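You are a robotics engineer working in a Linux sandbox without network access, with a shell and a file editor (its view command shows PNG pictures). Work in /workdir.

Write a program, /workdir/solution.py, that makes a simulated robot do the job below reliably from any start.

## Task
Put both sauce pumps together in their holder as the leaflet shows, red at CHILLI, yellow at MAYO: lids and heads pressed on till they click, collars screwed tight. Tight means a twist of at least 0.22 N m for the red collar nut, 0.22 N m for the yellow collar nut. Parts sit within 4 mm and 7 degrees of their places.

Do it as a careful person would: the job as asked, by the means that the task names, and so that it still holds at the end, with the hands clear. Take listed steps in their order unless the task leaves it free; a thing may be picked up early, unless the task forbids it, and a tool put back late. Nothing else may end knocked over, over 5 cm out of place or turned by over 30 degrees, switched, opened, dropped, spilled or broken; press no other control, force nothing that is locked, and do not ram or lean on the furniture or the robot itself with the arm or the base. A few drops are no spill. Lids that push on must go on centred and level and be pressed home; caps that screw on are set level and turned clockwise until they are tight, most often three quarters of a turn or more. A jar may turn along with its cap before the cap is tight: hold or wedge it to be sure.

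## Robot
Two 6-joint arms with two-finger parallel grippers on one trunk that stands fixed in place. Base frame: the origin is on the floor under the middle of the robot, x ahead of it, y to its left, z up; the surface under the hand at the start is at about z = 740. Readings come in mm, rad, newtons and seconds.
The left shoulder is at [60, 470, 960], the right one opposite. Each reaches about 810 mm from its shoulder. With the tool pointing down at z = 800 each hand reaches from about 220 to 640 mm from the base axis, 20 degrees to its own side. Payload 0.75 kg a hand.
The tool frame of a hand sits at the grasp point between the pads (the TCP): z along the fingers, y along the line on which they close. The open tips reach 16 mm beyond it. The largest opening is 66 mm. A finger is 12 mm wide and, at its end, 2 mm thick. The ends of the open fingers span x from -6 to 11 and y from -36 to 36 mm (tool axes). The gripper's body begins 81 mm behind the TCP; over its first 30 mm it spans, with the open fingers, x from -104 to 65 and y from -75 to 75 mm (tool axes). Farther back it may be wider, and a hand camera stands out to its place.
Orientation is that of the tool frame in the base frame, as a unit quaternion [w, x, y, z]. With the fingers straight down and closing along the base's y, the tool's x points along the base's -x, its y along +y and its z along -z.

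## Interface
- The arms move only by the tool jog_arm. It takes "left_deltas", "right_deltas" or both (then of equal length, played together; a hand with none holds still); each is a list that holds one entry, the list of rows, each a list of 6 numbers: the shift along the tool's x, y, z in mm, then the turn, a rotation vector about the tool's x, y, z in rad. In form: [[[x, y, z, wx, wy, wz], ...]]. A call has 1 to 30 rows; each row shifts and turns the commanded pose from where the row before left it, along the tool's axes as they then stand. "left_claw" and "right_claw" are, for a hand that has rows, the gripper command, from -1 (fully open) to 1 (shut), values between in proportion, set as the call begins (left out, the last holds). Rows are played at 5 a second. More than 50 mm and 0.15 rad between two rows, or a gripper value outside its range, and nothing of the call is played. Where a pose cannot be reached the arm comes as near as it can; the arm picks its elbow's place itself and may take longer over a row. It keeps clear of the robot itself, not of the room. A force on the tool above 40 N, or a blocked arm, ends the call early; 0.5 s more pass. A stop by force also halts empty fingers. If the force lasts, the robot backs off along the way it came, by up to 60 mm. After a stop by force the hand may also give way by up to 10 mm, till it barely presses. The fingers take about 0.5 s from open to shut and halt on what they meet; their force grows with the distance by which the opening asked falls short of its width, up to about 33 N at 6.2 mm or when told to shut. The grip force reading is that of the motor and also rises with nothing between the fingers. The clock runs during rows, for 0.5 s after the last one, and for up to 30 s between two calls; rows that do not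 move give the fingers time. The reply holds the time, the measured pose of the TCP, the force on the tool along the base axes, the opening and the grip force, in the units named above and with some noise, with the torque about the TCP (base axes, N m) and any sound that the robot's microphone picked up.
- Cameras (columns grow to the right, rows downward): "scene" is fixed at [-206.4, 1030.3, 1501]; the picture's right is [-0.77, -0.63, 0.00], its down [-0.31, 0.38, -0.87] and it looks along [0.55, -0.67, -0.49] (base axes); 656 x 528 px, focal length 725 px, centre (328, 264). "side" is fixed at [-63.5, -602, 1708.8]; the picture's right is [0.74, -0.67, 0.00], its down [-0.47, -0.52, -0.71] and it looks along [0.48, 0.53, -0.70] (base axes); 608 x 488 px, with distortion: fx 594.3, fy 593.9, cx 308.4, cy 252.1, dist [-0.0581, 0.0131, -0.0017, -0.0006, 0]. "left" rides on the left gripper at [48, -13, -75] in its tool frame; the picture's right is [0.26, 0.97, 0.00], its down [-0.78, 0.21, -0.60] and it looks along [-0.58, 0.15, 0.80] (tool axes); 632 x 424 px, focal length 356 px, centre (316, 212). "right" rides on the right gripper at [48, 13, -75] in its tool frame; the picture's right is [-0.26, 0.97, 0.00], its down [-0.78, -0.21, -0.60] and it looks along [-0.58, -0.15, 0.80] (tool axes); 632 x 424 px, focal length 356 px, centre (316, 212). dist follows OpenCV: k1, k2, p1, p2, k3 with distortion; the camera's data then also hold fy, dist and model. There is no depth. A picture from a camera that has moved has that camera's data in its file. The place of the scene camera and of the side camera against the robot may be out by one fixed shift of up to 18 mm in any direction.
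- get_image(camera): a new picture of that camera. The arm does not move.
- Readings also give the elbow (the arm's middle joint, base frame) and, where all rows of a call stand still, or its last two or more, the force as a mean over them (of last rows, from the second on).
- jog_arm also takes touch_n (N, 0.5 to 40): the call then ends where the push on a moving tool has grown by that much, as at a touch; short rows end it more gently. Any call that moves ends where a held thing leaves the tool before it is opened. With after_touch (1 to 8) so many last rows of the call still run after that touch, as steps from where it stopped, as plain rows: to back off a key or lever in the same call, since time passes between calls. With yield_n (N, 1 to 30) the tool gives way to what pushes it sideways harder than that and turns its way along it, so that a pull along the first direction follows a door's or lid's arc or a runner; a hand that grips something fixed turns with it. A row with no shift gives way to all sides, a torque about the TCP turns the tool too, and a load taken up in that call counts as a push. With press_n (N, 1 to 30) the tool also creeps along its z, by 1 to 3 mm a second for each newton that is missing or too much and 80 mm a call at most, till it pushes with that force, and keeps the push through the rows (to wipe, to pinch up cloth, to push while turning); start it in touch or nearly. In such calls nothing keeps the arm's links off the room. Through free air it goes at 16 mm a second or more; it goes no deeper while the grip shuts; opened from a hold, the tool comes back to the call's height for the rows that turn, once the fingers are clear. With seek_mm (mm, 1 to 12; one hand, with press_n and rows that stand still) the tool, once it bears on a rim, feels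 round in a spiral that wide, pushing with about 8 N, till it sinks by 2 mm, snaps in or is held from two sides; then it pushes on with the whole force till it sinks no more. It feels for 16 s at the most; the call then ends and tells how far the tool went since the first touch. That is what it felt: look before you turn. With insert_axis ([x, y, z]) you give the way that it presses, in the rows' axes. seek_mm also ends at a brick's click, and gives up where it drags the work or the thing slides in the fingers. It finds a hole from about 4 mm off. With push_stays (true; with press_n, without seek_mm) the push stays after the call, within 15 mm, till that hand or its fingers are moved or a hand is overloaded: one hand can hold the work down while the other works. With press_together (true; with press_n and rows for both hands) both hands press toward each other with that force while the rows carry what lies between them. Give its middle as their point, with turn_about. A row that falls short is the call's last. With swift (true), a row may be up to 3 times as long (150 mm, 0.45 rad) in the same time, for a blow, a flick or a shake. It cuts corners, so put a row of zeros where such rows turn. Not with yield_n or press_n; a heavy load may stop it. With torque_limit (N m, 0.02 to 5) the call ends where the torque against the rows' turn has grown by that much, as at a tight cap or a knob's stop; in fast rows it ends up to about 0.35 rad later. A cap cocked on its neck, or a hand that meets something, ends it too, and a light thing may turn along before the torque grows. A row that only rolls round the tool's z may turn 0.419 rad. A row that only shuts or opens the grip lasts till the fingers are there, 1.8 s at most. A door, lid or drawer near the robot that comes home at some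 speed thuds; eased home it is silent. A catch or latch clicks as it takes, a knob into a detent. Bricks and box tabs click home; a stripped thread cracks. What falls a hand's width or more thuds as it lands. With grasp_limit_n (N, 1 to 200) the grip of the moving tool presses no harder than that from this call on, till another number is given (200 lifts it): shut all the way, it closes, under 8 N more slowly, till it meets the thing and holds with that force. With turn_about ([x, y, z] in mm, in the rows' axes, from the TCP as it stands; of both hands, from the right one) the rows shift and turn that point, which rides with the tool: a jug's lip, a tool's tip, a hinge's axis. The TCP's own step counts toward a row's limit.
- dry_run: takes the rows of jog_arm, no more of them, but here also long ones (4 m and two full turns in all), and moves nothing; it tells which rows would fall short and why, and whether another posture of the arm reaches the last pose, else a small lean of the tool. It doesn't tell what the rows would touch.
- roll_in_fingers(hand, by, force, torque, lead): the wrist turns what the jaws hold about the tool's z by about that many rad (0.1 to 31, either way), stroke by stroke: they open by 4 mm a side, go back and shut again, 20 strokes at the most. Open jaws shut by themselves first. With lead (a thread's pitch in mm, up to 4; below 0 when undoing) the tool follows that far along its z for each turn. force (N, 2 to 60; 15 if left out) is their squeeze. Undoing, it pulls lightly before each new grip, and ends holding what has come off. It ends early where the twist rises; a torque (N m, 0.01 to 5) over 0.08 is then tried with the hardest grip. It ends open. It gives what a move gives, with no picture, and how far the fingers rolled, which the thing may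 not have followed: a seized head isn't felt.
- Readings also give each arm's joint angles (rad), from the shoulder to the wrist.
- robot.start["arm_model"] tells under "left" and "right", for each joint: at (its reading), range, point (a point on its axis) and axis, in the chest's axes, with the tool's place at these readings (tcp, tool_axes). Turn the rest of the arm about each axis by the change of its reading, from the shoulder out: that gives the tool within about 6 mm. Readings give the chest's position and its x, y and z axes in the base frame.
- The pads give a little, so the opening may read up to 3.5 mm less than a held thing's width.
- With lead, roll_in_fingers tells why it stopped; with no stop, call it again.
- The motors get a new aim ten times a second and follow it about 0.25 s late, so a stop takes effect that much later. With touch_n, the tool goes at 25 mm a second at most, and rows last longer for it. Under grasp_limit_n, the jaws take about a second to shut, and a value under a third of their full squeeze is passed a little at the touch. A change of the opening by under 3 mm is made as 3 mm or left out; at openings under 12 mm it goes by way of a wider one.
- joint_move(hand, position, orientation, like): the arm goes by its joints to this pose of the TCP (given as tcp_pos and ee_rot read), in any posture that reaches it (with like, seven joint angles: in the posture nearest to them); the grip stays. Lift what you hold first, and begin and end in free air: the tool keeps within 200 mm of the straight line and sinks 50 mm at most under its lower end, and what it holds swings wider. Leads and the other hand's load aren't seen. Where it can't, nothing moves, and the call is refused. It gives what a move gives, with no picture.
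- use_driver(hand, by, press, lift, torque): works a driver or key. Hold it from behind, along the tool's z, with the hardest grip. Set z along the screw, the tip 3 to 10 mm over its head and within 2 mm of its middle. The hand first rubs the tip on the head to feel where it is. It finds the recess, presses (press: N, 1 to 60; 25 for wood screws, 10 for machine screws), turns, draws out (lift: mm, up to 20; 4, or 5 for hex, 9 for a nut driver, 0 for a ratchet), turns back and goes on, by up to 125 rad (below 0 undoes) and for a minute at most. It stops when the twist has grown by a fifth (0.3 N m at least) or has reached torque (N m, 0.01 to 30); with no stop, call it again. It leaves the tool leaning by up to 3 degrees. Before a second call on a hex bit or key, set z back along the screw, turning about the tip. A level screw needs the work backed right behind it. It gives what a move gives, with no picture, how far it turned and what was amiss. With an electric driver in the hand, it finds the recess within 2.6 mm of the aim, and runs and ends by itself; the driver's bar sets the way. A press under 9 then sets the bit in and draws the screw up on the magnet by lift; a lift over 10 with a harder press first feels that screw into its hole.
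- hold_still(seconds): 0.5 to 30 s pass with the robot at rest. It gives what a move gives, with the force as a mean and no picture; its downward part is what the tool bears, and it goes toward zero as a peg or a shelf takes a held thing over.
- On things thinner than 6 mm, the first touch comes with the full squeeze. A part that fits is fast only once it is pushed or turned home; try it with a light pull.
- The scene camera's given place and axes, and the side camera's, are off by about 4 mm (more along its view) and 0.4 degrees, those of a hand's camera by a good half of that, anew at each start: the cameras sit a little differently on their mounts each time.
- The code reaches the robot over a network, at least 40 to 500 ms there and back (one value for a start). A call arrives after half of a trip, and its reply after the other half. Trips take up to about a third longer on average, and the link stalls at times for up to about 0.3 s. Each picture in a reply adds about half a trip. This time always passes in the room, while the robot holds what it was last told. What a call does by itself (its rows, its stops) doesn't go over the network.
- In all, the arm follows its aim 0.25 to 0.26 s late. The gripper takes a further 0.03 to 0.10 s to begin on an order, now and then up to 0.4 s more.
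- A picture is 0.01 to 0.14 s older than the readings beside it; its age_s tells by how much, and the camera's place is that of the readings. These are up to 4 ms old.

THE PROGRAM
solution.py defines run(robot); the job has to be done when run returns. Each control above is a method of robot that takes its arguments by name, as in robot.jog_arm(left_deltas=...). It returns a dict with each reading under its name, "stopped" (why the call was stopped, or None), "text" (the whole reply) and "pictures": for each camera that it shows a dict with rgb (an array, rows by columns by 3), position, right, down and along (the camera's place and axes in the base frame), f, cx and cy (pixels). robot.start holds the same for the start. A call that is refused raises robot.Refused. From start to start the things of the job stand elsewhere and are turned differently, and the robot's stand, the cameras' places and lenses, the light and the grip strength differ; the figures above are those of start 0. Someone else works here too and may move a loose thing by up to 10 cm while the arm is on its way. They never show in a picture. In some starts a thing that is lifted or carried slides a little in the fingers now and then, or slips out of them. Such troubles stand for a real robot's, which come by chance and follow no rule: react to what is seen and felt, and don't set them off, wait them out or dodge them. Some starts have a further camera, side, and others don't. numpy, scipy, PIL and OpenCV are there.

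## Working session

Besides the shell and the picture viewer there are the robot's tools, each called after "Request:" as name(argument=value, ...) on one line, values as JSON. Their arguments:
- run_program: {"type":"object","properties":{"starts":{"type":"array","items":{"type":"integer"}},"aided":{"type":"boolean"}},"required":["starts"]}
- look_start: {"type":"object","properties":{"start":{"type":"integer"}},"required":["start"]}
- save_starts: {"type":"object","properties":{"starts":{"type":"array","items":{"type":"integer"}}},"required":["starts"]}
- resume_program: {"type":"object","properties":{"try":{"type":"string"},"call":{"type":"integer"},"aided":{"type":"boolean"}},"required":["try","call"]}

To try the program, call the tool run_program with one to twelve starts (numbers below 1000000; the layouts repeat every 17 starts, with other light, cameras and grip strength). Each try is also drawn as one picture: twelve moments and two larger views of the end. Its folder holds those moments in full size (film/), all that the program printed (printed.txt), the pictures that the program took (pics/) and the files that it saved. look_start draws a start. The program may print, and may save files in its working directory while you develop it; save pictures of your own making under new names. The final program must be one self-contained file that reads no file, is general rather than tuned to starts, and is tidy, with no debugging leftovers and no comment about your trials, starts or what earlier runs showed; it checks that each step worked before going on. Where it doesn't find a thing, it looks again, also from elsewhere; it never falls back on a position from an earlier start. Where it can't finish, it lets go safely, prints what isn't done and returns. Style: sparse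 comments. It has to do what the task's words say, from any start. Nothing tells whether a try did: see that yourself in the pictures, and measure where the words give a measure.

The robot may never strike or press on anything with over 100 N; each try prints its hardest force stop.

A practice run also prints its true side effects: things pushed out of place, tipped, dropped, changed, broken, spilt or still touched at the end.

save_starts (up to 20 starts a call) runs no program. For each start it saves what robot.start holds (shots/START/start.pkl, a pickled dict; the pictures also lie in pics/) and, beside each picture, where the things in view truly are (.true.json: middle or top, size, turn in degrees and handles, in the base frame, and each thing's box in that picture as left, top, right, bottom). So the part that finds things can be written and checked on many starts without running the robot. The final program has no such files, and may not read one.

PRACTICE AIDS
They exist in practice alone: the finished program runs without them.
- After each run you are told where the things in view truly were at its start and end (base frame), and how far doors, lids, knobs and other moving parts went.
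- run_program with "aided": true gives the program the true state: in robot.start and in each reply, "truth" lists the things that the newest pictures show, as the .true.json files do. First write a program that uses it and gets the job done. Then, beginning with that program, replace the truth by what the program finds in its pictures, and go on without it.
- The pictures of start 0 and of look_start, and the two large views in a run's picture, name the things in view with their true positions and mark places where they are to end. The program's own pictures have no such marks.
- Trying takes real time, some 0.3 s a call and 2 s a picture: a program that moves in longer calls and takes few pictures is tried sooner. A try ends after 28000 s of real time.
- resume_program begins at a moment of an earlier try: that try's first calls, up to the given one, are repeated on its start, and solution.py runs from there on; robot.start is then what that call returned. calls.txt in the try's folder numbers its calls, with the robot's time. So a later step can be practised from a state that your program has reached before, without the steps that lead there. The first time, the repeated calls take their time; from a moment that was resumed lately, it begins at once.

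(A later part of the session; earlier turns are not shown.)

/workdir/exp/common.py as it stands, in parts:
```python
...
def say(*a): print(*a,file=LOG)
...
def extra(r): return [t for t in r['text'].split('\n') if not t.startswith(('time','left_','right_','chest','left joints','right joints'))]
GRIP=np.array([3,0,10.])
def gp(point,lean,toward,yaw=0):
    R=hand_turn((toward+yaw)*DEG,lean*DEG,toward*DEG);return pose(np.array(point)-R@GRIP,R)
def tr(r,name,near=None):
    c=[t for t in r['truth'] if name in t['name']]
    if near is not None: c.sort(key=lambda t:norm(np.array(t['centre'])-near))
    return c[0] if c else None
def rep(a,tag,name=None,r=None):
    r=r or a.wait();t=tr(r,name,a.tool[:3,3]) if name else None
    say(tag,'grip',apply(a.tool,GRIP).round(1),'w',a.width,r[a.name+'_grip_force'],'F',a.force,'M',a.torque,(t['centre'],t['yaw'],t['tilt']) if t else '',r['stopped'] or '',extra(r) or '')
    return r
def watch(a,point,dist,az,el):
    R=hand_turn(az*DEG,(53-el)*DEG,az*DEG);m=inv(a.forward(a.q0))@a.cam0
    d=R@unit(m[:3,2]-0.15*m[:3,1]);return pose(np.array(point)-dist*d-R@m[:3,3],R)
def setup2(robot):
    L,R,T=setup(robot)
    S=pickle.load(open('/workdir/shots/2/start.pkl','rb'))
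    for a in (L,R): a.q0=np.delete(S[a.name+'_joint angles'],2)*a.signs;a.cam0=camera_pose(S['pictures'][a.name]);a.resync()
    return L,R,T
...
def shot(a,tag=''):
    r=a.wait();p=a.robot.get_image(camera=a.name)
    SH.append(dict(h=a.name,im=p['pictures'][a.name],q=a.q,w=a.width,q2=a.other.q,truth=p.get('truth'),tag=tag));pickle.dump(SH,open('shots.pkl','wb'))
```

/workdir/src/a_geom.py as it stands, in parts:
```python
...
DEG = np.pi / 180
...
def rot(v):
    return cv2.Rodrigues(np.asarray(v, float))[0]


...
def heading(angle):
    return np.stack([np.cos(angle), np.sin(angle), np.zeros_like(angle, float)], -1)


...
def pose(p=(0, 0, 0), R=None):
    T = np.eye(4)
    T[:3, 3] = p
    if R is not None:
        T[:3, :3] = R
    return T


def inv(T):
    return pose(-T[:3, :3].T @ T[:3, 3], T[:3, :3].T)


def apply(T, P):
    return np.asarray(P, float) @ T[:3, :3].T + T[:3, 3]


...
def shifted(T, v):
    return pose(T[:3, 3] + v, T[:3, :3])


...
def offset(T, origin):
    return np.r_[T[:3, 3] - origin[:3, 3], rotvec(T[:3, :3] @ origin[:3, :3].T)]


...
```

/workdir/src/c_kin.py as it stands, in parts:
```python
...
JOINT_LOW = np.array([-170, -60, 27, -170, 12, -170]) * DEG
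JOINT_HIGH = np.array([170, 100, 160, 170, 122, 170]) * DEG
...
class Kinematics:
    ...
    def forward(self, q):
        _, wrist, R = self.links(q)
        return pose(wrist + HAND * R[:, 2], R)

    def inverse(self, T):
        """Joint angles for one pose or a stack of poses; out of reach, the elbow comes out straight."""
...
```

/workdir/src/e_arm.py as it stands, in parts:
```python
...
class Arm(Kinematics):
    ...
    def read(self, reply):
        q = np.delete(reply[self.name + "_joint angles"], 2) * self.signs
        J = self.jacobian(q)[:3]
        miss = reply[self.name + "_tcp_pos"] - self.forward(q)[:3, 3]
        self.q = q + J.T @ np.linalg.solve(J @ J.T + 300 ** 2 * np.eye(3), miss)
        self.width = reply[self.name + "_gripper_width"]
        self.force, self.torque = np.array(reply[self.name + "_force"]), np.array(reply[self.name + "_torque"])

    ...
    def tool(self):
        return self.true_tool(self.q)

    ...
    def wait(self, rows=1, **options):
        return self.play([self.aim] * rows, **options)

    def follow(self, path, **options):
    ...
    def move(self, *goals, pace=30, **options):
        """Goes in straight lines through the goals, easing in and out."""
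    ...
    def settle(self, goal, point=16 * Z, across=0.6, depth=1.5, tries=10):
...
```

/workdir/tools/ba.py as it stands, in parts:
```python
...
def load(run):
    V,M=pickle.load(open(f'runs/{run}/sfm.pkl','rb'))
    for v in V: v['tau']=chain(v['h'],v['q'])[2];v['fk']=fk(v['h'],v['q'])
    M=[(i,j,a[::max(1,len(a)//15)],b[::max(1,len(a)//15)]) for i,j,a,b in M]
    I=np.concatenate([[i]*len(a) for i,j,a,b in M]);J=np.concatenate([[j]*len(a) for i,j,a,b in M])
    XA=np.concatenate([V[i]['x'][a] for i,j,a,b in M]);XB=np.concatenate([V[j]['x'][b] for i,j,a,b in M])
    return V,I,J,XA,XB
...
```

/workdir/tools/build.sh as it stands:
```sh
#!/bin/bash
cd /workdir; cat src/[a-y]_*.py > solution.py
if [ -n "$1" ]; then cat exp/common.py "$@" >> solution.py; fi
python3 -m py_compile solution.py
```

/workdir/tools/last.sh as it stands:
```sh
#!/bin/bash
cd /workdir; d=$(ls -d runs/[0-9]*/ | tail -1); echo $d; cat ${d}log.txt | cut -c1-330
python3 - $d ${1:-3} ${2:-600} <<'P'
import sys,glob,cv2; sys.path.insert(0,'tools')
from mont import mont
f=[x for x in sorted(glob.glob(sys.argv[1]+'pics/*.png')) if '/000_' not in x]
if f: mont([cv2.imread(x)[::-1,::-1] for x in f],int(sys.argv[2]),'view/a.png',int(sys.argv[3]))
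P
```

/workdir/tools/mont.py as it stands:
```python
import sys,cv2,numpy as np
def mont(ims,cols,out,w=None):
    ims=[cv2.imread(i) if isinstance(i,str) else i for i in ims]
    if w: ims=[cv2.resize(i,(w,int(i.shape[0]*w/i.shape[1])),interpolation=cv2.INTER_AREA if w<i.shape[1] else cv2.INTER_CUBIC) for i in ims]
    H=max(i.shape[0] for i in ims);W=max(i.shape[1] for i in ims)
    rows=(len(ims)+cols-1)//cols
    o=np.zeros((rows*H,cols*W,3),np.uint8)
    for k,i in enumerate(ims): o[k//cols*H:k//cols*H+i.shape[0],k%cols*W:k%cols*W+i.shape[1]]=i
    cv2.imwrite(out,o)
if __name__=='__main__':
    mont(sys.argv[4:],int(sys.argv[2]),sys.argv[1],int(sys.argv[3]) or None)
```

View /workdir/view/a.png

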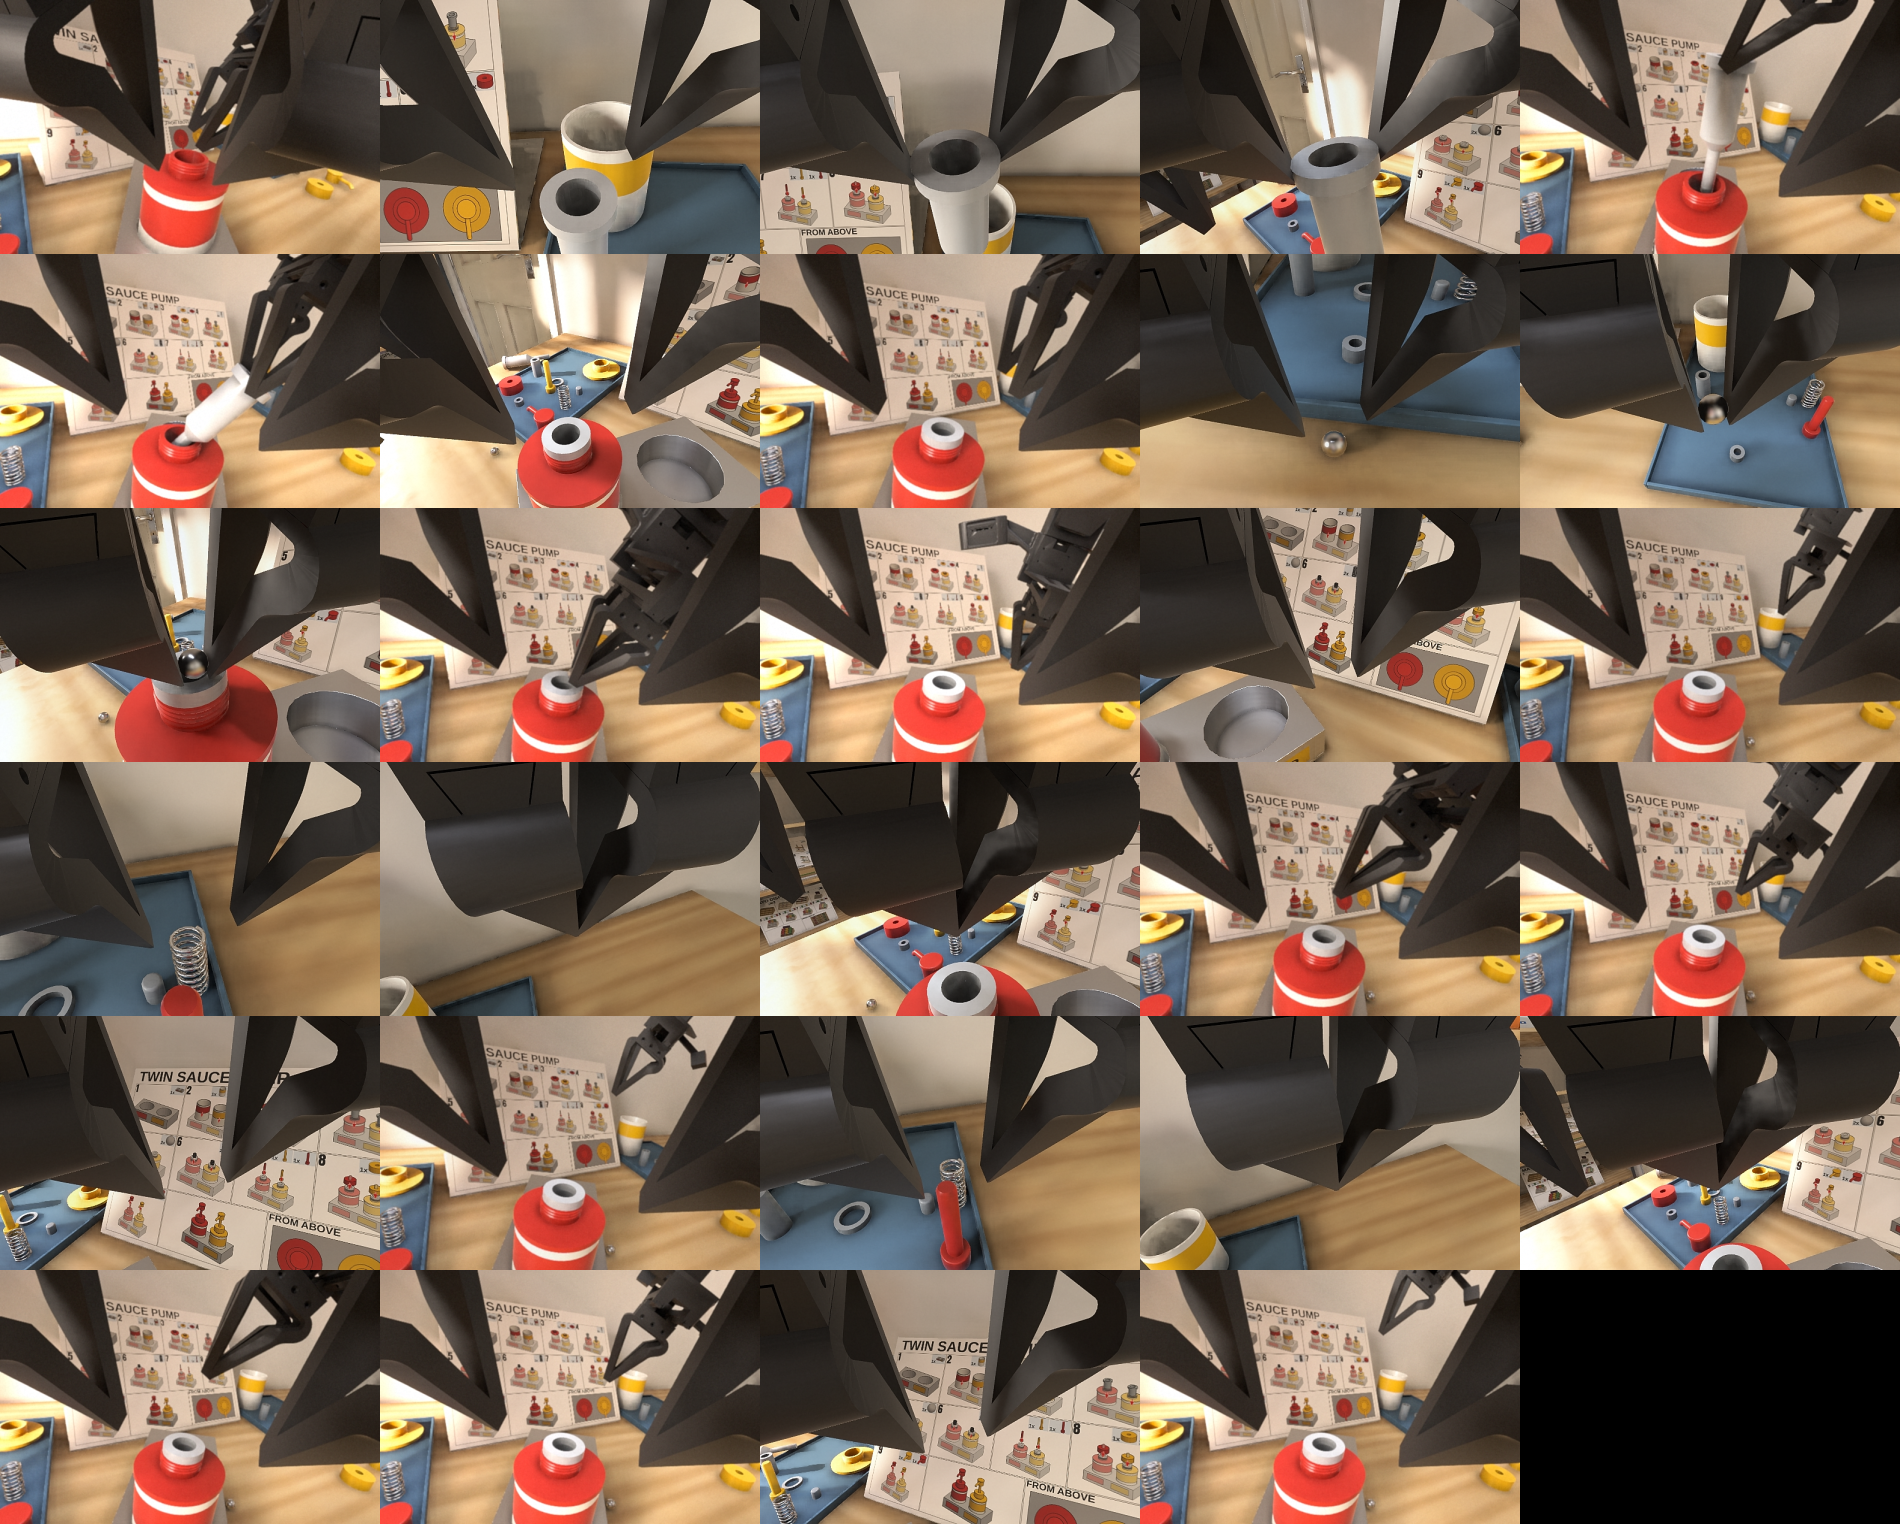

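```bash
cd /workdir && python3 - <<'E'
import pickle,numpy as np
np.set_printoptions(suppress=True,precision=1)
for s in pickle.load(open('runs/010_start2/shots.pkl','rb')):
    if s['h']=='right': print(s['tag'],np.degrees(s['q']))
S=pickle.load(open('shots/2/start.pkl','rb'));print(np.degrees(S['arm_model']['left']['range']).tolist())
E
sed -n 93,125p runs/010_start2/calls.txt | cut -c1-200
cat > exp/p3.py <<'E'
def run(robot):
    L,R,T=setup2(robot)
    for sh in (20,50,70):
      for e in (26,24,22,20,16,12):
        q=np.array([-20,sh,e,0,70,0])*DEG
        row=offset(inv(L.aim)@L.forward(q),pose()).tolist()
        r=robot.dry_run(left_deltas=[[row]]);say(sh,e,extra(r))
    for q in ([-20,50,60,0,128,0],[-20,50,60,0,135,0],[-20,30,60,0,5,0],[-20,30,60,0,-30,0],[-20,30,60,0,80,174],[-20,30,60,100,80,0],[-20,-20,150,0,50,0]):
        row=offset(inv(L.aim)@L.forward(np.array(q)*DEG),pose()).tolist()
        r=robot.dry_run(left_deltas=[[row]]);say(q,extra(r))
E
tools/build.sh exp/p3.py
```

```text
barrel [19.4 44.3 52.4 -0.8 63.   0.9]
barrel held [19.4 51.7 13.1 -1.4 94.9  1.3]
barrel over [58.8 57.  16.5 -1.2 68.4  2. ]
barrel done [58.6 60.  13.5 -0.6 83.5  2.2]
ball [ 21.3  31.6 100.3  -1.7  42.1   2.5]
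ball held [22.7 17.2 88.1 -2.2 66.7  3.7]
ball over [58.6 66.5 12.7 -0.7 71.5  1.4]
ball done [ 47.7  50.2  33.8 -10.1  80.1  10.1]
spring [ 4.1 40.  77.1 -1.9 41.3  2.4]
spring held [-3.3 21.3 73.9 -0.3 59.5  3.4]
spring over [59.  57.7 24.1 -1.9 65.   0.8]
spring done [ 48.   48.5  34.8 -13.1  66.3  10.8]
red plunger [ 5.2 28.9 91.7 -1.2 38.2  1. ]
red plunger held [-2.4 10.1 85.8  0.  58.6  2.6]
red plunger over [58.8 54.  27.  -0.6 64.   0.4]
red plunger done [ 48.4  45.9  35.7 -13.6  67.1  11. ]
[[-175.00021824019274, 175.00021824019274], [-103.99986122537625, 69.99997270451807], [0.0, 0.0], [2.000195662801704, 178.00022525549772], [-175.00021824019274, 175.00021824019274], [-105.00024553567467, 125.99972168501448], [-175.00021824019274, 175.00021824019274]]
93 136.9 s joint_move
94 138.2 s joint_move
95 139.8 s jog_arm
96 143.9 s jog_arm
97 145.8 s jog_arm
98 147.0 s jog_arm
99 148.2 s jog_arm
100 149.5 s jog_arm
101 150.7 s jog_arm
102 151.9 s jog_arm
103 152.3 s get_image
104 154.4 s jog_arm
105 155.6 s jog_arm
106 156.9 s jog_arm
107 158.1 s jog_arm
108 160.2 s jog_arm
109 161.4 s jog_arm
110 163.8 s jog_arm
111 165.7 s jog_arm
112 166.9 s jog_arm
113 168.1 s jog_arm
114 168.5 s get_image
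115 173.8 s jog_arm
116 177.0 s jog_arm
117 178.7 s jog_arm
118 179.8 s jog_arm
119 180.9 s jog_arm
120 182.2 s jog_arm
121 183.6 s jog_arm
122 184.7 s jog_arm
123 185.9 s jog_arm
124 187.1 s jog_arm
125 188.2 s jog_arm
```

Request:
resume_program(try="009_start2", call=4, aided=true)

```text
start 2: the program ran to its end; ended at 21 s after 27 calls; force stops 0; side effects: none; picture: runs/011_start2/film.png
truly, at the start (base frame, mm): twin pump holder middle [481.0, 97.0, 767.0], turned -30.0 degrees; red banded jar middle [711.0, 421.0, 803.0], turned -90.0 degrees; pump barrel middle [642.0, 514.0, 761.0], turned 45.0 degrees; valve ball middle [418.0, 303.0, 747.0], turned -149.0 degrees; return spring middle [566.0, 286.0, 772.0], turned -13.0 degrees; red plunger middle [585.0, -427.0, 786.0], turned 107.0 degrees; yellow banded jar middle [738.0, -288.0, 803.0], turned -93.0 degrees; pump barrel middle [644.0, -269.0, 812.0], turned -93.0 degrees; valve ball middle [479.0, -312.0, 747.0], turned -23.0 degrees; return spring middle [637.0, -435.0, 772.0], turned -48.0 degrees; yellow plunger middle [586.0, 352.0, 786.0], turned -145.0 degrees; red jar lid middle [732.0, -400.0, 762.0], turned -93.0 degrees; red collar nut middle [539.0, 436.0, 759.0], turned -166.0 degrees; red spout head middle [509.0, 297.0, 761.0], turned 176.0 degrees; yellow jar lid middle [711.0, 309.0, 762.0], turned -90.0 degrees; yellow collar nut middle [409.0, -263.0, 751.0], turned -36.0 degrees
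truly, at the end (base frame, mm): twin pump holder middle [481.0, 97.0, 767.0], turned -30.0 degrees; red banded jar middle [711.0, 421.0, 803.0], turned -90.0 degrees; pump barrel middle [642.0, 514.0, 761.0], turned 45.0 degrees; valve ball middle [418.0, 303.0, 747.0], turned -149.0 degrees; return spring middle [566.0, 286.0, 772.0], turned -13.0 degrees; red plunger middle [585.0, -427.0, 786.0], turned 107.0 degrees; yellow banded jar middle [738.0, -288.0, 803.0], turned -93.0 degrees; pump barrel middle [644.0, -269.0, 812.0], turned -93.0 degrees; valve ball middle [479.0, -312.0, 747.0], turned -23.0 degrees; return spring middle [637.0, -435.0, 772.0], turned -48.0 degrees; yellow plunger middle [586.0, 352.0, 786.0], turned -145.0 degrees; red jar lid middle [732.0, -400.0, 762.0], turned -93.0 degrees; red collar nut middle [539.0, 436.0, 759.0], turned -166.0 degrees; red spout head middle [509.0, 297.0, 761.0], turned 176.0 degrees; yellow jar lid middle [711.0, 309.0, 762.0], turned -90.0 degrees; yellow collar nut middle [409.0, -263.0, 751.0], turned -36.0 degrees
```

```bash
cd /workdir && tools/last.sh
```

```text
runs/011_start2/
20 26 ['every row is in reach']
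20 24 ['every row is in reach']
20 22 ['every row is in reach']
20 20 ['every row is in reach']
20 16 ['every row is in reach']
20 12 ['every row is in reach']
50 26 ['every row is in reach']
50 24 ['every row is in reach']
50 22 ['every row is in reach']
50 20 ['every row is in reach']
50 16 ['every row is in reach']
50 12 ['every row is in reach']
70 26 ['every row is in reach']
70 24 ['every row is in reach']
70 22 ['every row is in reach']
70 20 ['every row is in reach']
70 16 ['every row is in reach']
70 12 ['every row is in reach']
[-20, 50, 60, 0, 128, 0] ['left hand would fall short: row 1 (row 1: joint 5 at its end (1 is at the shoulder); short by 4.0 mm and 0.035 rad; no clear posture reaches the last pose from here; it does with the tool turned by [0.035, -0.209, -0.157] rad about the base axes)']
[-20, 50, 60, 0, 135, 0] ['left hand would fall short: row 1 (row 1: joint 5 at its end (1 is at the shoulder); short by 15.0 mm and 0.157 rad; no clear posture reaches the last pose from here; it does with the tool turned by [0.017, -0.209, -0.175] rad about the base axes)']
[-20, 30, 60, 0, 5, 0] ['every row is in reach']
[-20, 30, 60, 0, -30, 0] ['left hand would fall short: row 1 (row 1: joint 4, 6 at its end (1 is at the shoulder); short by 22.0 mm and 0.105 rad; another posture of the arm reaches the last pose)']
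[-20, 30, 60, 0, 80, 174] ['left hand would fall short: row 1 (row 1: joint 6 at its end (1 is at the shoulder); short by 14.0 mm and 0.175 rad; another posture of the arm reaches the last pose)']
[-20, 30, 60, 100, 80, 0] ['every row is in reach']
[-20, -20, 150, 0, 50, 0] ['every row is in reach']
```

```bash
cd /workdir && grep get_image runs/010_start2/calls.txt | sed -n 10,19p
sed -i 's/^JOINT_LOW = .*/JOINT_LOW = np.array([-160, -60, 27, -158, 12, -158]) * DEG/; s/^JOINT_HIGH = .*/JOINT_HIGH = np.array([160, 67, 160, 158, 122, 158]) * DEG/' src/c_kin.py
cat > exp/p2.py <<'E'
def ok(a,*Ts):
    for T in Ts:
        q=a.inverse(T);assert (q>JOINT_LOW).all() and (q<JOINT_HIGH).all(),(q/DEG,T[:3,3])
def pick(a,p,lean,b,name,w,lift=150,yaw=0,**k):
    G=gp(p,lean,b,yaw);ok(a,G,shifted(G,lift*Z))
    a.move(shifted(G,lift*Z),width=w);a.move(shifted(G,25*Z));a.settle(shifted(G,25*Z),across=1,tries=4);shot(a,name)
    a.move(G,pace=8);a.settle(G,across=1,tries=4);rep(a,'at',name);a.wait(5,width=0,**k);r=rep(a,'shut',name)
    a.move(shifted(G,50*Z),pace=10);a.move(shifted(G,lift*Z));r=rep(a,'lift',name);shot(a,name+' held')
    t=tr(r,name,a.tool[:3,3])
    return inv(a.tool)@pose(np.r_[t['centre'][:2],apply(a.tool,GRIP)[2]])
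def put(a,J,p,turn,name,n,step=4,lim=10,w=30):
    P=pose(p,rot(turn*DEG*Z))@inv(J);ok(a,P,shifted(P,20*Z))
    a.move(shifted(P,20*Z));a.move(P,pace=8);a.settle(P);rep(a,'over',name);shot(a,name+' over');shot(a.other,name+' over')
    for k in range(n):
        r=a.follow([shifted(P,-step*(k+1)*Z)]);rep(a,'down',name,r)
        if a.force[2]>lim or r['stopped']: break
    shot(a.other,name+' in');a.wait(3,width=w);rep(a,'open',name);a.move(shifted(a.tool,40*Z));rep(a,'up',name);shot(a,name+' done');shot(a.other,name+' done')
W=np.array([431,126.5,0])
def run(robot):
    L,R,T=setup2(robot)
    R.move(watch(R,W+900*Z,220,60,20),width=66)
    J=pick(L,(418,303,748),0,-25,'ball',30,lift=200)
    put(L,J,W+905*Z,-18,'ball',2,4,w=20)
    J=pick(L,(566,286,790),10,-20,'spring',40,lift=170,grasp_limit_n=12)
    put(L,J,W+(887+42+6)*Z,-23,'spring',9,4,w=30)
    L.move(watch(L,W+900*Z,220,-40,20),width=66)
    R.move(gp((400,-250,980),45,30))
    J=pick(R,(585,-427,816),46,5,'red plunger',30,lift=150,grasp_limit_n=200)
    put(R,J,W+(887+68+8)*Z,53,'red plunger',9,4,w=30)
    R.move(watch(R,W+900*Z,220,60,20),width=66);shot(R)
E
tools/build.sh exp/p2.py
```

```text
67 104.8 s get_image
85 126.1 s get_image
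92 135.5 s get_image
103 152.3 s get_image
114 168.5 s get_image
129 192.2 s get_image
131 194.1 s get_image
145 210.3 s get_image
151 218.7 s get_image
153 220.6 s get_image
```

Request:
resume_program(try="010_start2", call=152, aided=true)

```text
start 2: the program crashed; ended at 348 s after 91 calls; force stops 0; side effects: none; picture: runs/012_start2/film.png
truly, at the start (base frame, mm): twin pump holder middle [481.0, 97.0, 767.0], turned -30.0 degrees; red banded jar middle [711.0, 421.0, 803.0], turned -90.0 degrees; pump barrel middle [642.0, 514.0, 761.0], turned 45.0 degrees; valve ball middle [418.0, 303.0, 747.0], turned -149.0 degrees; return spring middle [566.0, 286.0, 772.0], turned -13.0 degrees; red plunger middle [585.0, -427.0, 786.0], turned 107.0 degrees; yellow banded jar middle [738.0, -288.0, 803.0], turned -93.0 degrees; pump barrel middle [644.0, -269.0, 812.0], turned -93.0 degrees; valve ball middle [479.0, -312.0, 747.0], turned -23.0 degrees; return spring middle [637.0, -435.0, 772.0], turned -48.0 degrees; yellow plunger middle [586.0, 352.0, 786.0], turned -145.0 degrees; red jar lid middle [732.0, -400.0, 762.0], turned -93.0 degrees; red collar nut middle [539.0, 436.0, 759.0], turned -166.0 degrees; red spout head middle [509.0, 297.0, 761.0], turned 176.0 degrees; yellow jar lid middle [711.0, 309.0, 762.0], turned -90.0 degrees; yellow collar nut middle [409.0, -263.0, 751.0], turned -36.0 degrees
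truly, at the end (base frame, mm): twin pump holder middle [481.0, 97.0, 767.0], turned -30.0 degrees; red banded jar middle [433.0, 127.0, 803.0], turned -131.0 degrees; pump barrel middle [642.0, 514.0, 761.0], turned 45.0 degrees; valve ball middle [432.0, 126.0, 829.0], turned -106.0 degrees; return spring middle [426.0, 132.0, 904.0], turned -18.0 degrees; red plunger middle [585.0, -427.0, 786.0], turned 107.0 degrees; yellow banded jar middle [738.0, -288.0, 803.0], turned -93.0 degrees; pump barrel middle [432.0, 126.0, 823.0], turned -43.0 degrees; valve ball middle [479.0, -312.0, 747.0], turned -23.0 degrees; return spring middle [637.0, -435.0, 772.0], turned -48.0 degrees; yellow plunger middle [586.0, 352.0, 786.0], turned -145.0 degrees; red jar lid middle [433.0, 127.0, 865.0], turned -43.0 degrees; red collar nut middle [539.0, 436.0, 759.0], turned -166.0 degrees; red spout head middle [509.0, 297.0, 761.0], turned 176.0 degrees; yellow jar lid middle [711.0, 309.0, 762.0], turned -90.0 degrees; yellow collar nut middle [409.0, -263.0, 751.0], turned -36.0 degrees
Traceback (most recent call last):
  File "solution.py", line 797, in run
    J=pick(R,(585,-427,816),46,5,'red plunger',30,lift=150,grasp_limit_n=200)
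  File "solution.py", line 774, in pick
    G=gp(p,lean,b,yaw);ok(a,G,shifted(G,lift*Z))
                       ~~^^^^^^^^^^^^^^^^^^^^^^^
  File "solution.py", line 772, in ok
    q=a.inverse(T);assert (q>JOINT_LOW).all() and (q<JOINT_HIGH).all(),(q/DEG,T[:3,3])
                          ^^^^^^^^^^^^^^^^^^^^^^^^^^^^^^^^^^^^^^^^^^^^
AssertionError: (array([   4.56,   27.47,  114.04,  177.56,    7.52, -177.89]), array([ 579.91, -427.45,  825.1 ]))
```

```bash
cd /workdir && tools/last.sh 5 380
```

```text
runs/012_start2/
at grip [417.4 302.4 746.7] w 29.9 0.0 F [-0.5  0.4  0.5] M [0.   0.05 0.05] ([418.0, 303.0, 747.0], -149.0, 0)  
shut grip [419.3 302.5 746.4] w 12.2 32.1 F [0.7 0.8 1. ] M [-0.03  0.   -0.04] ([419.0, 304.0, 747.0], -149.0, 2)  
lift grip [418.6 303.9 948.6] w 12.2 31.8 F [-0.7  0.3 -1.6] M [-0.02 -0.05 -0.01] ([418.0, 305.0, 949.0], -149.0, 2)  
over grip [430.2 124.3 903.5] w 12.2 32.3 F [-3.6  2.3 -0.8] M [-0.04 -0.05  0.01] ([430.0, 126.0, 904.0], -167.0, 2)  
down grip [432.1 124.5 902.4] w 12.2 32.1 F [ 0.1 -1.1  0.8] M [-0.03  0.04  0.1 ] ([432.0, 126.0, 903.0], -167.0, 2)  
down grip [432.9 124.3 898.4] w 12.2 30.8 F [ 0.2 -0.5  0.8] M [0.01 0.01 0.07] ([433.0, 126.0, 899.0], -167.0, 2)  
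open grip [433.2 125.2 896.2] w 20.1 0.0 F [ 0.3 -0.5  1. ] M [0.03 0.   0.02] ([431.0, 127.0, 829.0], -107.0, 93)  
up grip [434.2 125.6 933.8] w 20.1 0.1 F [ 0.5 -0.6 -1.6] M [ 0.   -0.01  0.03] ([431.0, 127.0, 829.0], -107.0, 93)  
at grip [566.2 287.  789.1] w 40.1 0.1 F [-0.2  0.1  1.2] M [-0.01  0.05  0.01] ([566.0, 286.0, 772.0], -13.0, 0)  
shut grip [565.5 287.1 787.8] w 20.4 10.0 F [-0.8  0.1  2.9] M [-0.03 -0.05  0.01] ([566.0, 287.0, 772.0], -12.0, 0)  
lift grip [568.3 286.7 959.5] w 20.1 9.2 F [ 2.5 -0.8 -0.4] M [ 0.02 -0.01  0.02] ([568.0, 286.0, 943.0], -7.0, 0)  
over grip [430.5 126.6 936.1] w 20.1 9.1 F [ 2.  -2.1 -1.1] M [-0.02 -0.02  0.  ] ([431.0, 128.0, 919.0], -30.0, 1)  
down grip [431.1 127.  931.6] w 20.1 9.3 F [-1.2  0.8  0.3] M [0.01 0.02 0.03] ([431.0, 129.0, 915.0], -30.0, 0)  
down grip [430.  126.8 927.9] w 20.1 9.4 F [-1.4  1.2  0.6] M [0.   0.03 0.04] ([430.0, 128.0, 911.0], -30.0, 0)  
down grip [431.9 125.6 927.4] w 20.1 9.2 F [ 0.2 -0.3  3.9] M [ 0.03 -0.01 -0.03] ([432.0, 128.0, 911.0], -27.0, 1)  
down grip [432.6 125.4 924.8] w 19.7 9.5 F [-0.2 -1.6  7.4] M [ 0.07  0.03 -0.01] ([432.0, 127.0, 911.0], -21.0, 4)  
down grip [433.2 124.9 923.6] w 19.4 9.8 F [-0.8 -0.1  6.9] M [ 0.03  0.05 -0.02] ([434.0, 126.0, 910.0], -20.0, 8)  
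down grip [431.8 126.6 918.9] w 19.4 9.3 F [-2.5  0.6  8.6] M [ 0.1   0.06 -0.04] ([434.0, 127.0, 907.0], -20.0, 22)  
down grip [432.6 126.1 915.8] w 19.4 9.2 F [-2.6  1.1  7. ] M [0.08 0.08 0.05] ([434.0, 127.0, 907.0], -19.0, 23)  
down grip [433.  125.6 912.9] w 19.4 10.5 F [-2.1  1.2  9. ] M [0.06 0.11 0.02] ([433.0, 127.0, 906.0], -19.0, 25)  
down grip [433.1 125.4 907.9] w 19.4 10.2 F [-1.6 -0.1  8.7] M [0.08 0.1  0.07] ([433.0, 128.0, 906.0], -18.0, 26)  
open grip [432.9 125.6 907.7] w 30.3 0.0 F [ 0.   0.3 -1.2] M [-0.01  0.03 -0.01] ([426.0, 132.0, 904.0], -18.0, 29)  
up grip [432.6 126.5 945.7] w 30.3 0.1 F [-0.5  0.3 -1.2] M [-0.04  0.    0.04] ([426.0, 132.0, 904.0], -18.0, 29)  
```

View /workdir/view/a.png

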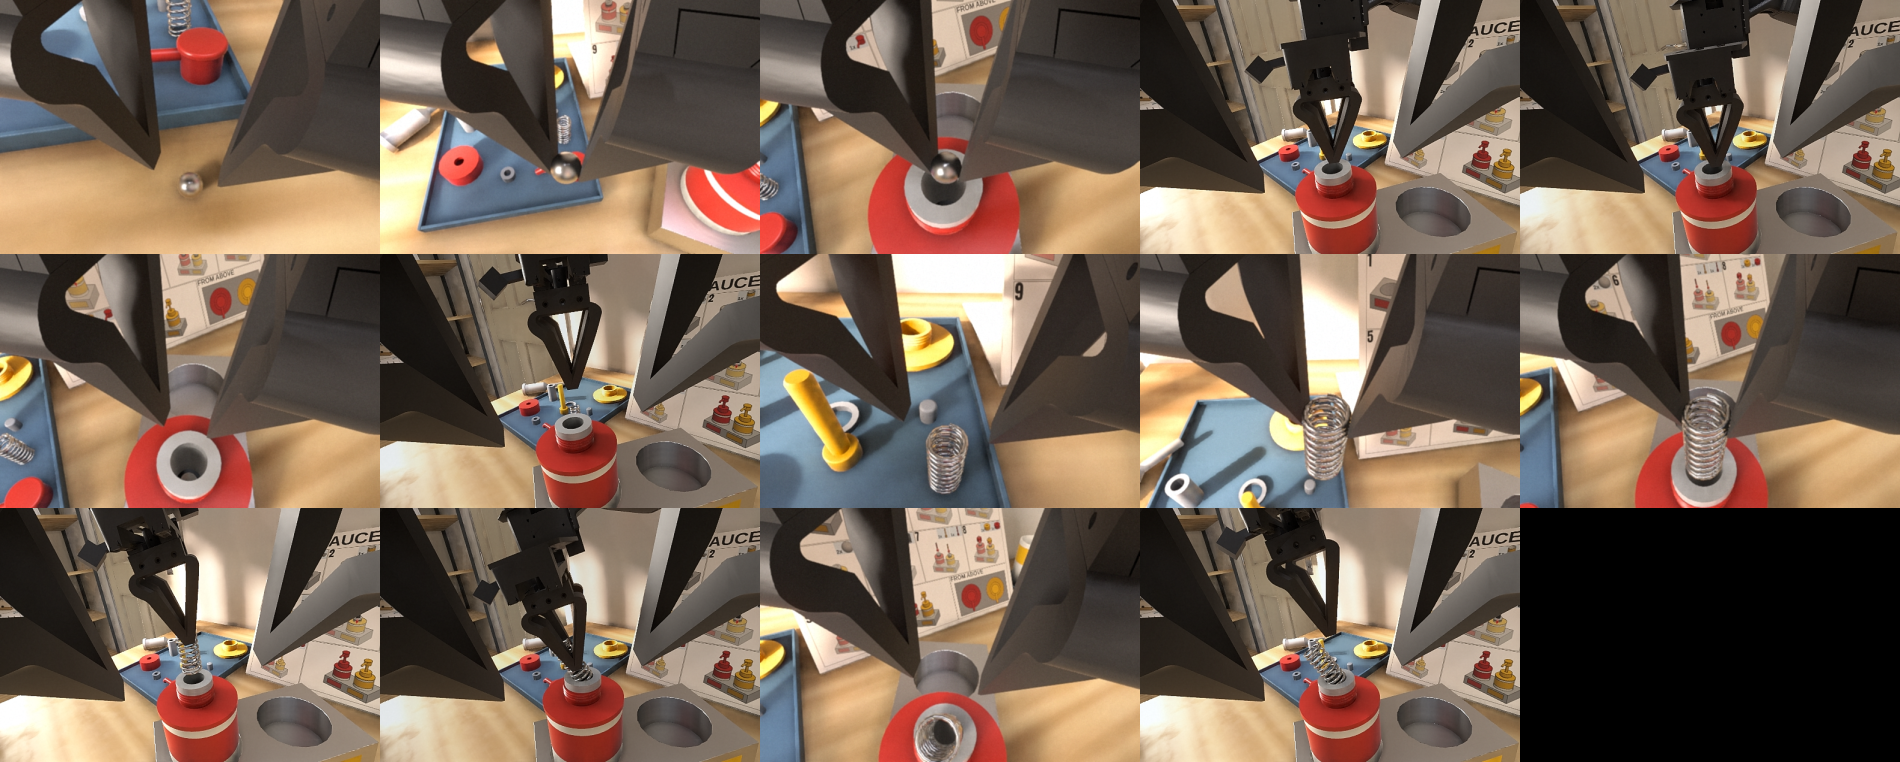

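```bash
cd /workdir && grep get_image runs/012_start2/calls.txt | tail -15 | head -9
python3 - <<'E'
s=open('exp/p2.py').read()
s=s[:s.index('def put(')]+'''
def put(a,J,p,turn,name,deep,w=30,lim=10,release=True,up=40):
    """p: grip point at first touch"""
    P=pose(p,rot(turn*DEG*Z))@inv(J);ok(a,P,shifted(P,20*Z))
    a.move(shifted(P,25*Z));a.move(shifted(P,4*Z),pace=6);a.settle(shifted(P,4*Z));rep(a,'over',name);shot(a,name+' over');shot(a.other,name+' over')
    sunk=lambda:p[2]-(a.tool@J)[2,3]
    r=a.follow([shifted(P,d*Z) for d in (2,0,-2,-4)]);rep(a,f'down {sunk():.1f}',name,r)
    for rad in (1,1.5,2,2.5,3,4):
        if sunk()>2.2: break
        r=a.follow([shifted(P,-4*Z+rad*heading(t)) for t in np.linspace(0,2*np.pi,10)]+[shifted(P,-4*Z)]);rep(a,f'wig {rad} {sunk():.1f}',name,r)
    for d in np.arange(8,deep,4):
        r=a.follow([shifted(P,-d*Z)]);rep(a,f'down {d} {sunk():.1f}',name,r)
        if a.force[2]>lim or r['stopped']: break
    shot(a.other,name+' in')
    if release:
        a.wait(3,width=w);rep(a,'open',name);a.move(shifted(a.tool,up*Z));rep(a,'up',name);shot(a,name+' done');shot(a.other,name+' done')
def run(robot):
    L,R,T=setup2(robot)
    W=lambda:np.r_[tr(L.wait(),'barrel',np.array([431,126,820]))['centre'][:2],0]
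    J=pick(L,(566,286,786),10,-20,'spring',40,lift=170,grasp_limit_n=200)
    put(L,J,W()+(887+38)*Z,-23,'spring',25)
    L.move(watch(L,W()+900*Z,220,-40,20),width=66)
    R.move(gp((480,-300,960),45,45))
    J=pick(R,(585,-427,812),46,45,'red plunger',30,lift=150,grasp_limit_n=200)
    R.move(gp((480,-200,980),45,45))
    put(R,J,W()+(887+64)*Z,13,'red plunger',25)
    R.move(watch(R,W()+900*Z,220,60,20),width=66);shot(R)
'''
open('exp/p2.py','w').write(s)
E
tools/build.sh exp/p2.py
```

```text
151 218.7 s get_image
160 231.9 s get_image
170 246.6 s get_image
185 265.9 s get_image
187 267.7 s get_image
191 271.8 s get_image
197 279.3 s get_image
199 281.1 s get_image
203 287.6 s get_image
```

Request:
resume_program(try="012_start2", call=198, aided=true)

```text
start 2: the program ran to its end; ended at 420 s after 101 calls; force stops 0; side effects: none; picture: runs/013_start2/film.png
truly, at the start (base frame, mm): twin pump holder middle [481.0, 97.0, 767.0], turned -30.0 degrees; red banded jar middle [711.0, 421.0, 803.0], turned -90.0 degrees; pump barrel middle [642.0, 514.0, 761.0], turned 45.0 degrees; valve ball middle [418.0, 303.0, 747.0], turned -149.0 degrees; return spring middle [566.0, 286.0, 772.0], turned -13.0 degrees; red plunger middle [585.0, -427.0, 786.0], turned 107.0 degrees; yellow banded jar middle [738.0, -288.0, 803.0], turned -93.0 degrees; pump barrel middle [644.0, -269.0, 812.0], turned -93.0 degrees; valve ball middle [479.0, -312.0, 747.0], turned -23.0 degrees; return spring middle [637.0, -435.0, 772.0], turned -48.0 degrees; yellow plunger middle [586.0, 352.0, 786.0], turned -145.0 degrees; red jar lid middle [732.0, -400.0, 762.0], turned -93.0 degrees; red collar nut middle [539.0, 436.0, 759.0], turned -166.0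 degrees; red spout head middle [509.0, 297.0, 761.0], turned 176.0 degrees; yellow jar lid middle [711.0, 309.0, 762.0], turned -90.0 degrees; yellow collar nut middle [409.0, -263.0, 751.0], turned -36.0 degrees
truly, at the end (base frame, mm): twin pump holder middle [481.0, 97.0, 767.0], turned -30.0 degrees; red banded jar middle [431.0, 128.0, 803.0], turned -131.0 degrees; pump barrel middle [642.0, 514.0, 761.0], turned 45.0 degrees; valve ball middle [432.0, 128.0, 829.0], turned -107.0 degrees; return spring middle [432.0, 128.0, 848.0], turned -41.0 degrees; red plunger middle [433.0, 128.0, 910.0], turned 120.0 degrees; yellow banded jar middle [738.0, -288.0, 803.0], turned -93.0 degrees; pump barrel middle [432.0, 128.0, 823.0], turned -43.0 degrees; valve ball middle [479.0, -312.0, 747.0], turned -23.0 degrees; return spring middle [637.0, -435.0, 772.0], turned -48.0 degrees; yellow plunger middle [586.0, 352.0, 786.0], turned -145.0 degrees; red jar lid middle [431.0, 128.0, 865.0], turned -42.0 degrees; red collar nut middle [539.0, 436.0, 759.0], turned -166.0 degrees; red spout head middle [509.0, 297.0, 761.0], turned 176.0 degrees; yellow jar lid middle [711.0, 309.0, 762.0], turned -90.0 degrees; yellow collar nut middle [409.0, -263.0, 751.0], turned -36.0 degrees
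```

```bash
cd /workdir && tools/last.sh 5 380
```

```text
runs/013_start2/
at grip [566.2 286.4 787.2] w 40.1 0.0 F [ 1.2 -1.1  1.4] M [0.01 0.04 0.05] ([566.0, 286.0, 772.0], -13.0, 0)  
shut grip [566.3 286.4 785.7] w 20.1 32.1 F [ 1.2 -0.4  5.5] M [ 0.13  0.12 -0.02] ([566.0, 286.0, 772.0], -12.0, 0)  
lift grip [566.1 287.6 951.7] w 20.1 31.7 F [-0.3 -0.7 -1.1] M [-0.04 -0.04 -0.01] ([566.0, 288.0, 937.0], -12.0, 0)  
over grip [430.7 127.  928.3] w 20.1 31.4 F [ 2.2 -1.7 -0.9] M [-0.06 -0.01 -0.03] ([431.0, 129.0, 914.0], -35.0, 1)  
down 3.5 grip [431.2 126.3 921.5] w 20.1 31.9 F [ 0.2 -0.4  2.7] M [0.04 0.02 0.  ] ([431.0, 128.0, 907.0], -35.0, 1)  
down 8 6.7 grip [431.4 126.  918.3] w 20.1 32.2 F [ 0.  -1.   1.4] M [0.03 0.03 0.05] ([431.0, 128.0, 904.0], -34.0, 1)  
down 12 11.3 grip [431.1 126.1 913.7] w 20.1 31.9 F [ 1.2 -0.6  1.6] M [ 0.04  0.01 -0.04] ([431.0, 128.0, 899.0], -34.0, 0)  
down 16 15.9 grip [430.9 126.3 909.1] w 20.1 31.8 F [-0.4  0.4  0.3] M [-0.03  0.01 -0.06] ([431.0, 128.0, 895.0], -34.0, 1)  
down 20 19.9 grip [431.2 126.2 905.1] w 20.1 32.0 F [-0.2  0.6  1.1] M [ 0.06  0.   -0.04] ([431.0, 128.0, 891.0], -34.0, 1)  
down 24 23.5 grip [431.7 126.  901.5] w 20.1 31.9 F [-0.8  0.   1.4] M [ 0.03 -0.01 -0.03] ([431.0, 128.0, 887.0], -34.0, 1)  
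open grip [430.9 126.5 899. ] w 29.9 0.2 F [ 0.4 -1.2  1.1] M [ 0.01  0.03 -0.02] ([431.0, 128.0, 848.0], -40.0, 0)  
up grip [431.  126.6 937. ] w 29.9 0.1 F [-0.5  0.  -1.9] M [-0.01 -0.03  0.01] ([431.0, 128.0, 848.0], -40.0, 0)  
at grip [ 584.2 -427.4  810.6] w 29.6 0.1 F [-1.4  0.1  1.3] M [-0.03 -0.02 -0.02] ([585.0, -427.0, 786.0], 107.0, 0)  
shut grip [ 584.7 -427.2  810.5] w 10.5 32.2 F [-0.6 -0.2  2.3] M [-0.02  0.02  0.  ] ([585.0, -427.0, 786.0], 107.0, 1)  
lift grip [ 584.8 -429.4  959.6] w 10.5 31.9 F [ 0.1 -0.3 -2.4] M [ 0.02 -0.02 -0.02] ([585.0, -431.0, 935.0], 107.0, 1)  
over grip [429.6 128.9 954.3] w 10.5 31.6 F [-3.4 -6.5 -0.9] M [ 0.01 -0.03  0.08] ([430.0, 126.0, 930.0], 120.0, 2)  
down 6.4 grip [429.9 129.1 944.6] w 10.5 31.7 F [3.1 6.8 0.3] M [ 0.    0.04 -0.02] ([430.0, 127.0, 920.0], 119.0, 1)  
down 8 12.2 grip [430.8 128.1 938.8] w 10.5 32.2 F [ 3.9  6.1 -1.2] M [-0.02  0.03  0.04] ([431.0, 126.0, 914.0], 119.0, 1)  
down 12 15.4 grip [430.7 128.1 935.6] w 10.5 32.3 F [3.  6.2 0.5] M [ 0.    0.08 -0.05] ([431.0, 126.0, 911.0], 119.0, 1)  
down 16 14.9 grip [431.2 128.4 936.1] w 10.5 32.5 F [-1.4 -2.6  0.7] M [-0.02  0.04 -0.03] ([432.0, 126.0, 911.0], 119.0, 1)  
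down 20 15.5 grip [432.4 130.1 935.5] w 10.5 31.8 F [0.4 2.1 6.1] M [-0.17  0.15 -0.04] ([433.0, 128.0, 911.0], 119.0, 1)  
down 24 15.6 grip [432.3 130.1 935.4] w 10.5 31.7 F [-0.7 -2.9  6.5] M [-0.05 -0.02 -0.05] ([433.0, 128.0, 910.0], 120.0, 1)  
open grip [432.2 130.5 935.2] w 29.6 0.0 F [-0.1  0.7 -0.6] M [-0.06  0.03  0.01] ([433.0, 128.0, 910.0], 120.0, 0)  
up grip [431.2 129.1 967.8] w 29.6 0.0 F [ 2.7  3.6 -1.4] M [-0.04  0.03  0.01] ([433.0, 128.0, 910.0], 120.0, 0)  
```

```bash
cd /workdir && tail -2 runs/013_start2/calls.txt
python3 - <<'E'
s=open('exp/p2.py').read()
open('exp/pp.py','w').write(s[:s.index('def run(')])
E
cat > exp/p4.py <<'E'
def run(robot):
    L,R,T=setup2(robot)
    W=lambda:np.r_[tr(L.wait(),'red plunger')['centre'][:2],0]
    L.move(gp((400,400,1000),0,0))
    J=pick(L,(539,436,760),0,-4,'red collar',66,lift=230,grasp_limit_n=200)
    put(L,J,W()+(928+12)*Z,-39,'red collar',75,release=False,lim=9)
    shot(L)
E
tools/build.sh exp/pp.py exp/p4.py
```

```text
298 419.2 s jog_arm
299 419.7 s get_image
```

Request:
resume_program(try="013_start2", call=298, aided=true)

```text
start 2: the program ran to its end; ended at 489 s after 41 calls; force stops 0; side effects: sp collar red is still touched; picture: runs/014_start2/film.png
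truly, at the start (base frame, mm): twin pump holder middle [481.0, 97.0, 767.0], turned -30.0 degrees; red banded jar middle [711.0, 421.0, 803.0], turned -90.0 degrees; pump barrel middle [642.0, 514.0, 761.0], turned 45.0 degrees; valve ball middle [418.0, 303.0, 747.0], turned -149.0 degrees; return spring middle [566.0, 286.0, 772.0], turned -13.0 degrees; red plunger middle [585.0, -427.0, 786.0], turned 107.0 degrees; yellow banded jar middle [738.0, -288.0, 803.0], turned -93.0 degrees; pump barrel middle [644.0, -269.0, 812.0], turned -93.0 degrees; valve ball middle [479.0, -312.0, 747.0], turned -23.0 degrees; return spring middle [637.0, -435.0, 772.0], turned -48.0 degrees; yellow plunger middle [586.0, 352.0, 786.0], turned -145.0 degrees; red jar lid middle [732.0, -400.0, 762.0], turned -93.0 degrees; red collar nut middle [539.0, 436.0, 759.0], turned -166.0 degrees; red spout head middle [509.0, 297.0, 761.0], turned 176.0 degrees; yellow jar lid middle [711.0, 309.0, 762.0], turned -90.0 degrees; yellow collar nut middle [409.0, -263.0, 751.0], turned -36.0 degrees
truly, at the end (base frame, mm): twin pump holder middle [481.0, 97.0, 767.0], turned -30.0 degrees; red banded jar middle [431.0, 128.0, 803.0], turned -131.0 degrees; pump barrel middle [642.0, 515.0, 761.0], turned 45.0 degrees; return spring middle [433.0, 128.0, 848.0], turned -41.0 degrees; red plunger middle [433.0, 126.0, 910.0], turned 119.0 degrees; yellow banded jar middle [738.0, -288.0, 803.0], turned -93.0 degrees; pump barrel middle [432.0, 127.0, 823.0], turned -43.0 degrees; valve ball middle [479.0, -312.0, 747.0], turned -23.0 degrees; return spring middle [637.0, -435.0, 772.0], turned -48.0 degrees; yellow plunger middle [586.0, 352.0, 786.0], turned -145.0 degrees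; red jar lid middle [431.0, 128.0, 865.0], turned -42.0 degrees; red collar nut middle [436.0, 128.0, 942.0], turned 154.0 degrees; red spout head middle [509.0, 297.0, 761.0], turned 176.0 degrees; yellow jar lid middle [711.0, 309.0, 762.0], turned -90.0 degrees; yellow collar nut middle [409.0, -263.0, 751.0], turned -36.0 degrees; yellow spout head middle [397.0, -370.0, 753.0], turned -116.0 degrees
```

```bash
cd /workdir && tools/last.sh 3 560; tail -2 runs/014_start2/calls.txt
```

```text
runs/014_start2/
at grip [538.6 435.8 759.5] w 66.0 0.1 F [-0.7 -0.8  1.1] M [ 0.01  0.04 -0.05] ([539.0, 436.0, 759.0], -166.0, 0)  
shut grip [539.1 436.3 759.4] w 49.3 32.4 F [ 1.2 -0.9  5.6] M [-0.08  0.25 -0.02] ([539.0, 435.0, 760.0], -166.0, 0)  
lift grip [539.1 436.2 987.8] w 49.3 32.2 F [-0.4  1.2 -2.4] M [ 0.01 -0.02  0.02] ([539.0, 435.0, 987.0], -167.0, 0)  
over grip [433.7 128.6 943.5] w 49.3 31.9 F [ 3.1 -3.   0.4] M [ 0.05 -0.01 -0.06] ([433.0, 131.0, 943.0], 155.0, 1)  
down -2.2 grip [436.1 127.8 942.2] w 49.3 31.9 F [ 1.3 -2.2  8.6] M [0.07 0.11 0.05] ([436.0, 130.0, 942.0], 155.0, 1)  
wig 1 -2.6 grip [436.9 128.9 942.6] w 49.3 31.7 F [ 3.3 -4.3  4.2] M [0.07 0.07 0.01] ([436.0, 131.0, 942.0], 154.0, 1)  
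wig 1.5 -2.2 grip [435.8 128.  942.2] w 49.3 32.8 F [ 3.3 -2.8  4.3] M [ 0.02  0.1  -0.03] ([435.0, 130.0, 942.0], 154.0, 1)  
wig 2 -2.3 grip [436.3 128.3 942.3] w 49.3 31.8 F [ 4.3 -3.3  4.5] M [ 0.02  0.06 -0.09] ([436.0, 130.0, 942.0], 154.0, 1)  
wig 2.5 -2.1 grip [435.4 128.1 942.1] w 49.3 31.8 F [ 3.8 -3.8  4.9] M [ 0.05  0.11 -0.06] ([435.0, 130.0, 942.0], 154.0, 1)  
wig 3 -2.3 grip [435.8 127.8 942.3] w 49.3 31.5 F [ 2.4 -1.6  5.2] M [ 0.05  0.05 -0.03] ([435.0, 130.0, 942.0], 154.0, 1)  
wig 4 -2.1 grip [436.  127.7 942.1] w 49.3 31.8 F [ 3.8 -2.7  5.8] M [ 0.02  0.15 -0.06] ([435.0, 130.0, 942.0], 154.0, 1)  
down 8 -2.0 grip [436.9 126.5 942. ] w 49.3 32.1 F [ 1.5 -1.2 12.9] M [0.04 0.21 0.  ] ([436.0, 128.0, 942.0], 154.0, 2)  
338 488.0 s jog_arm
339 488.5 s get_image
```

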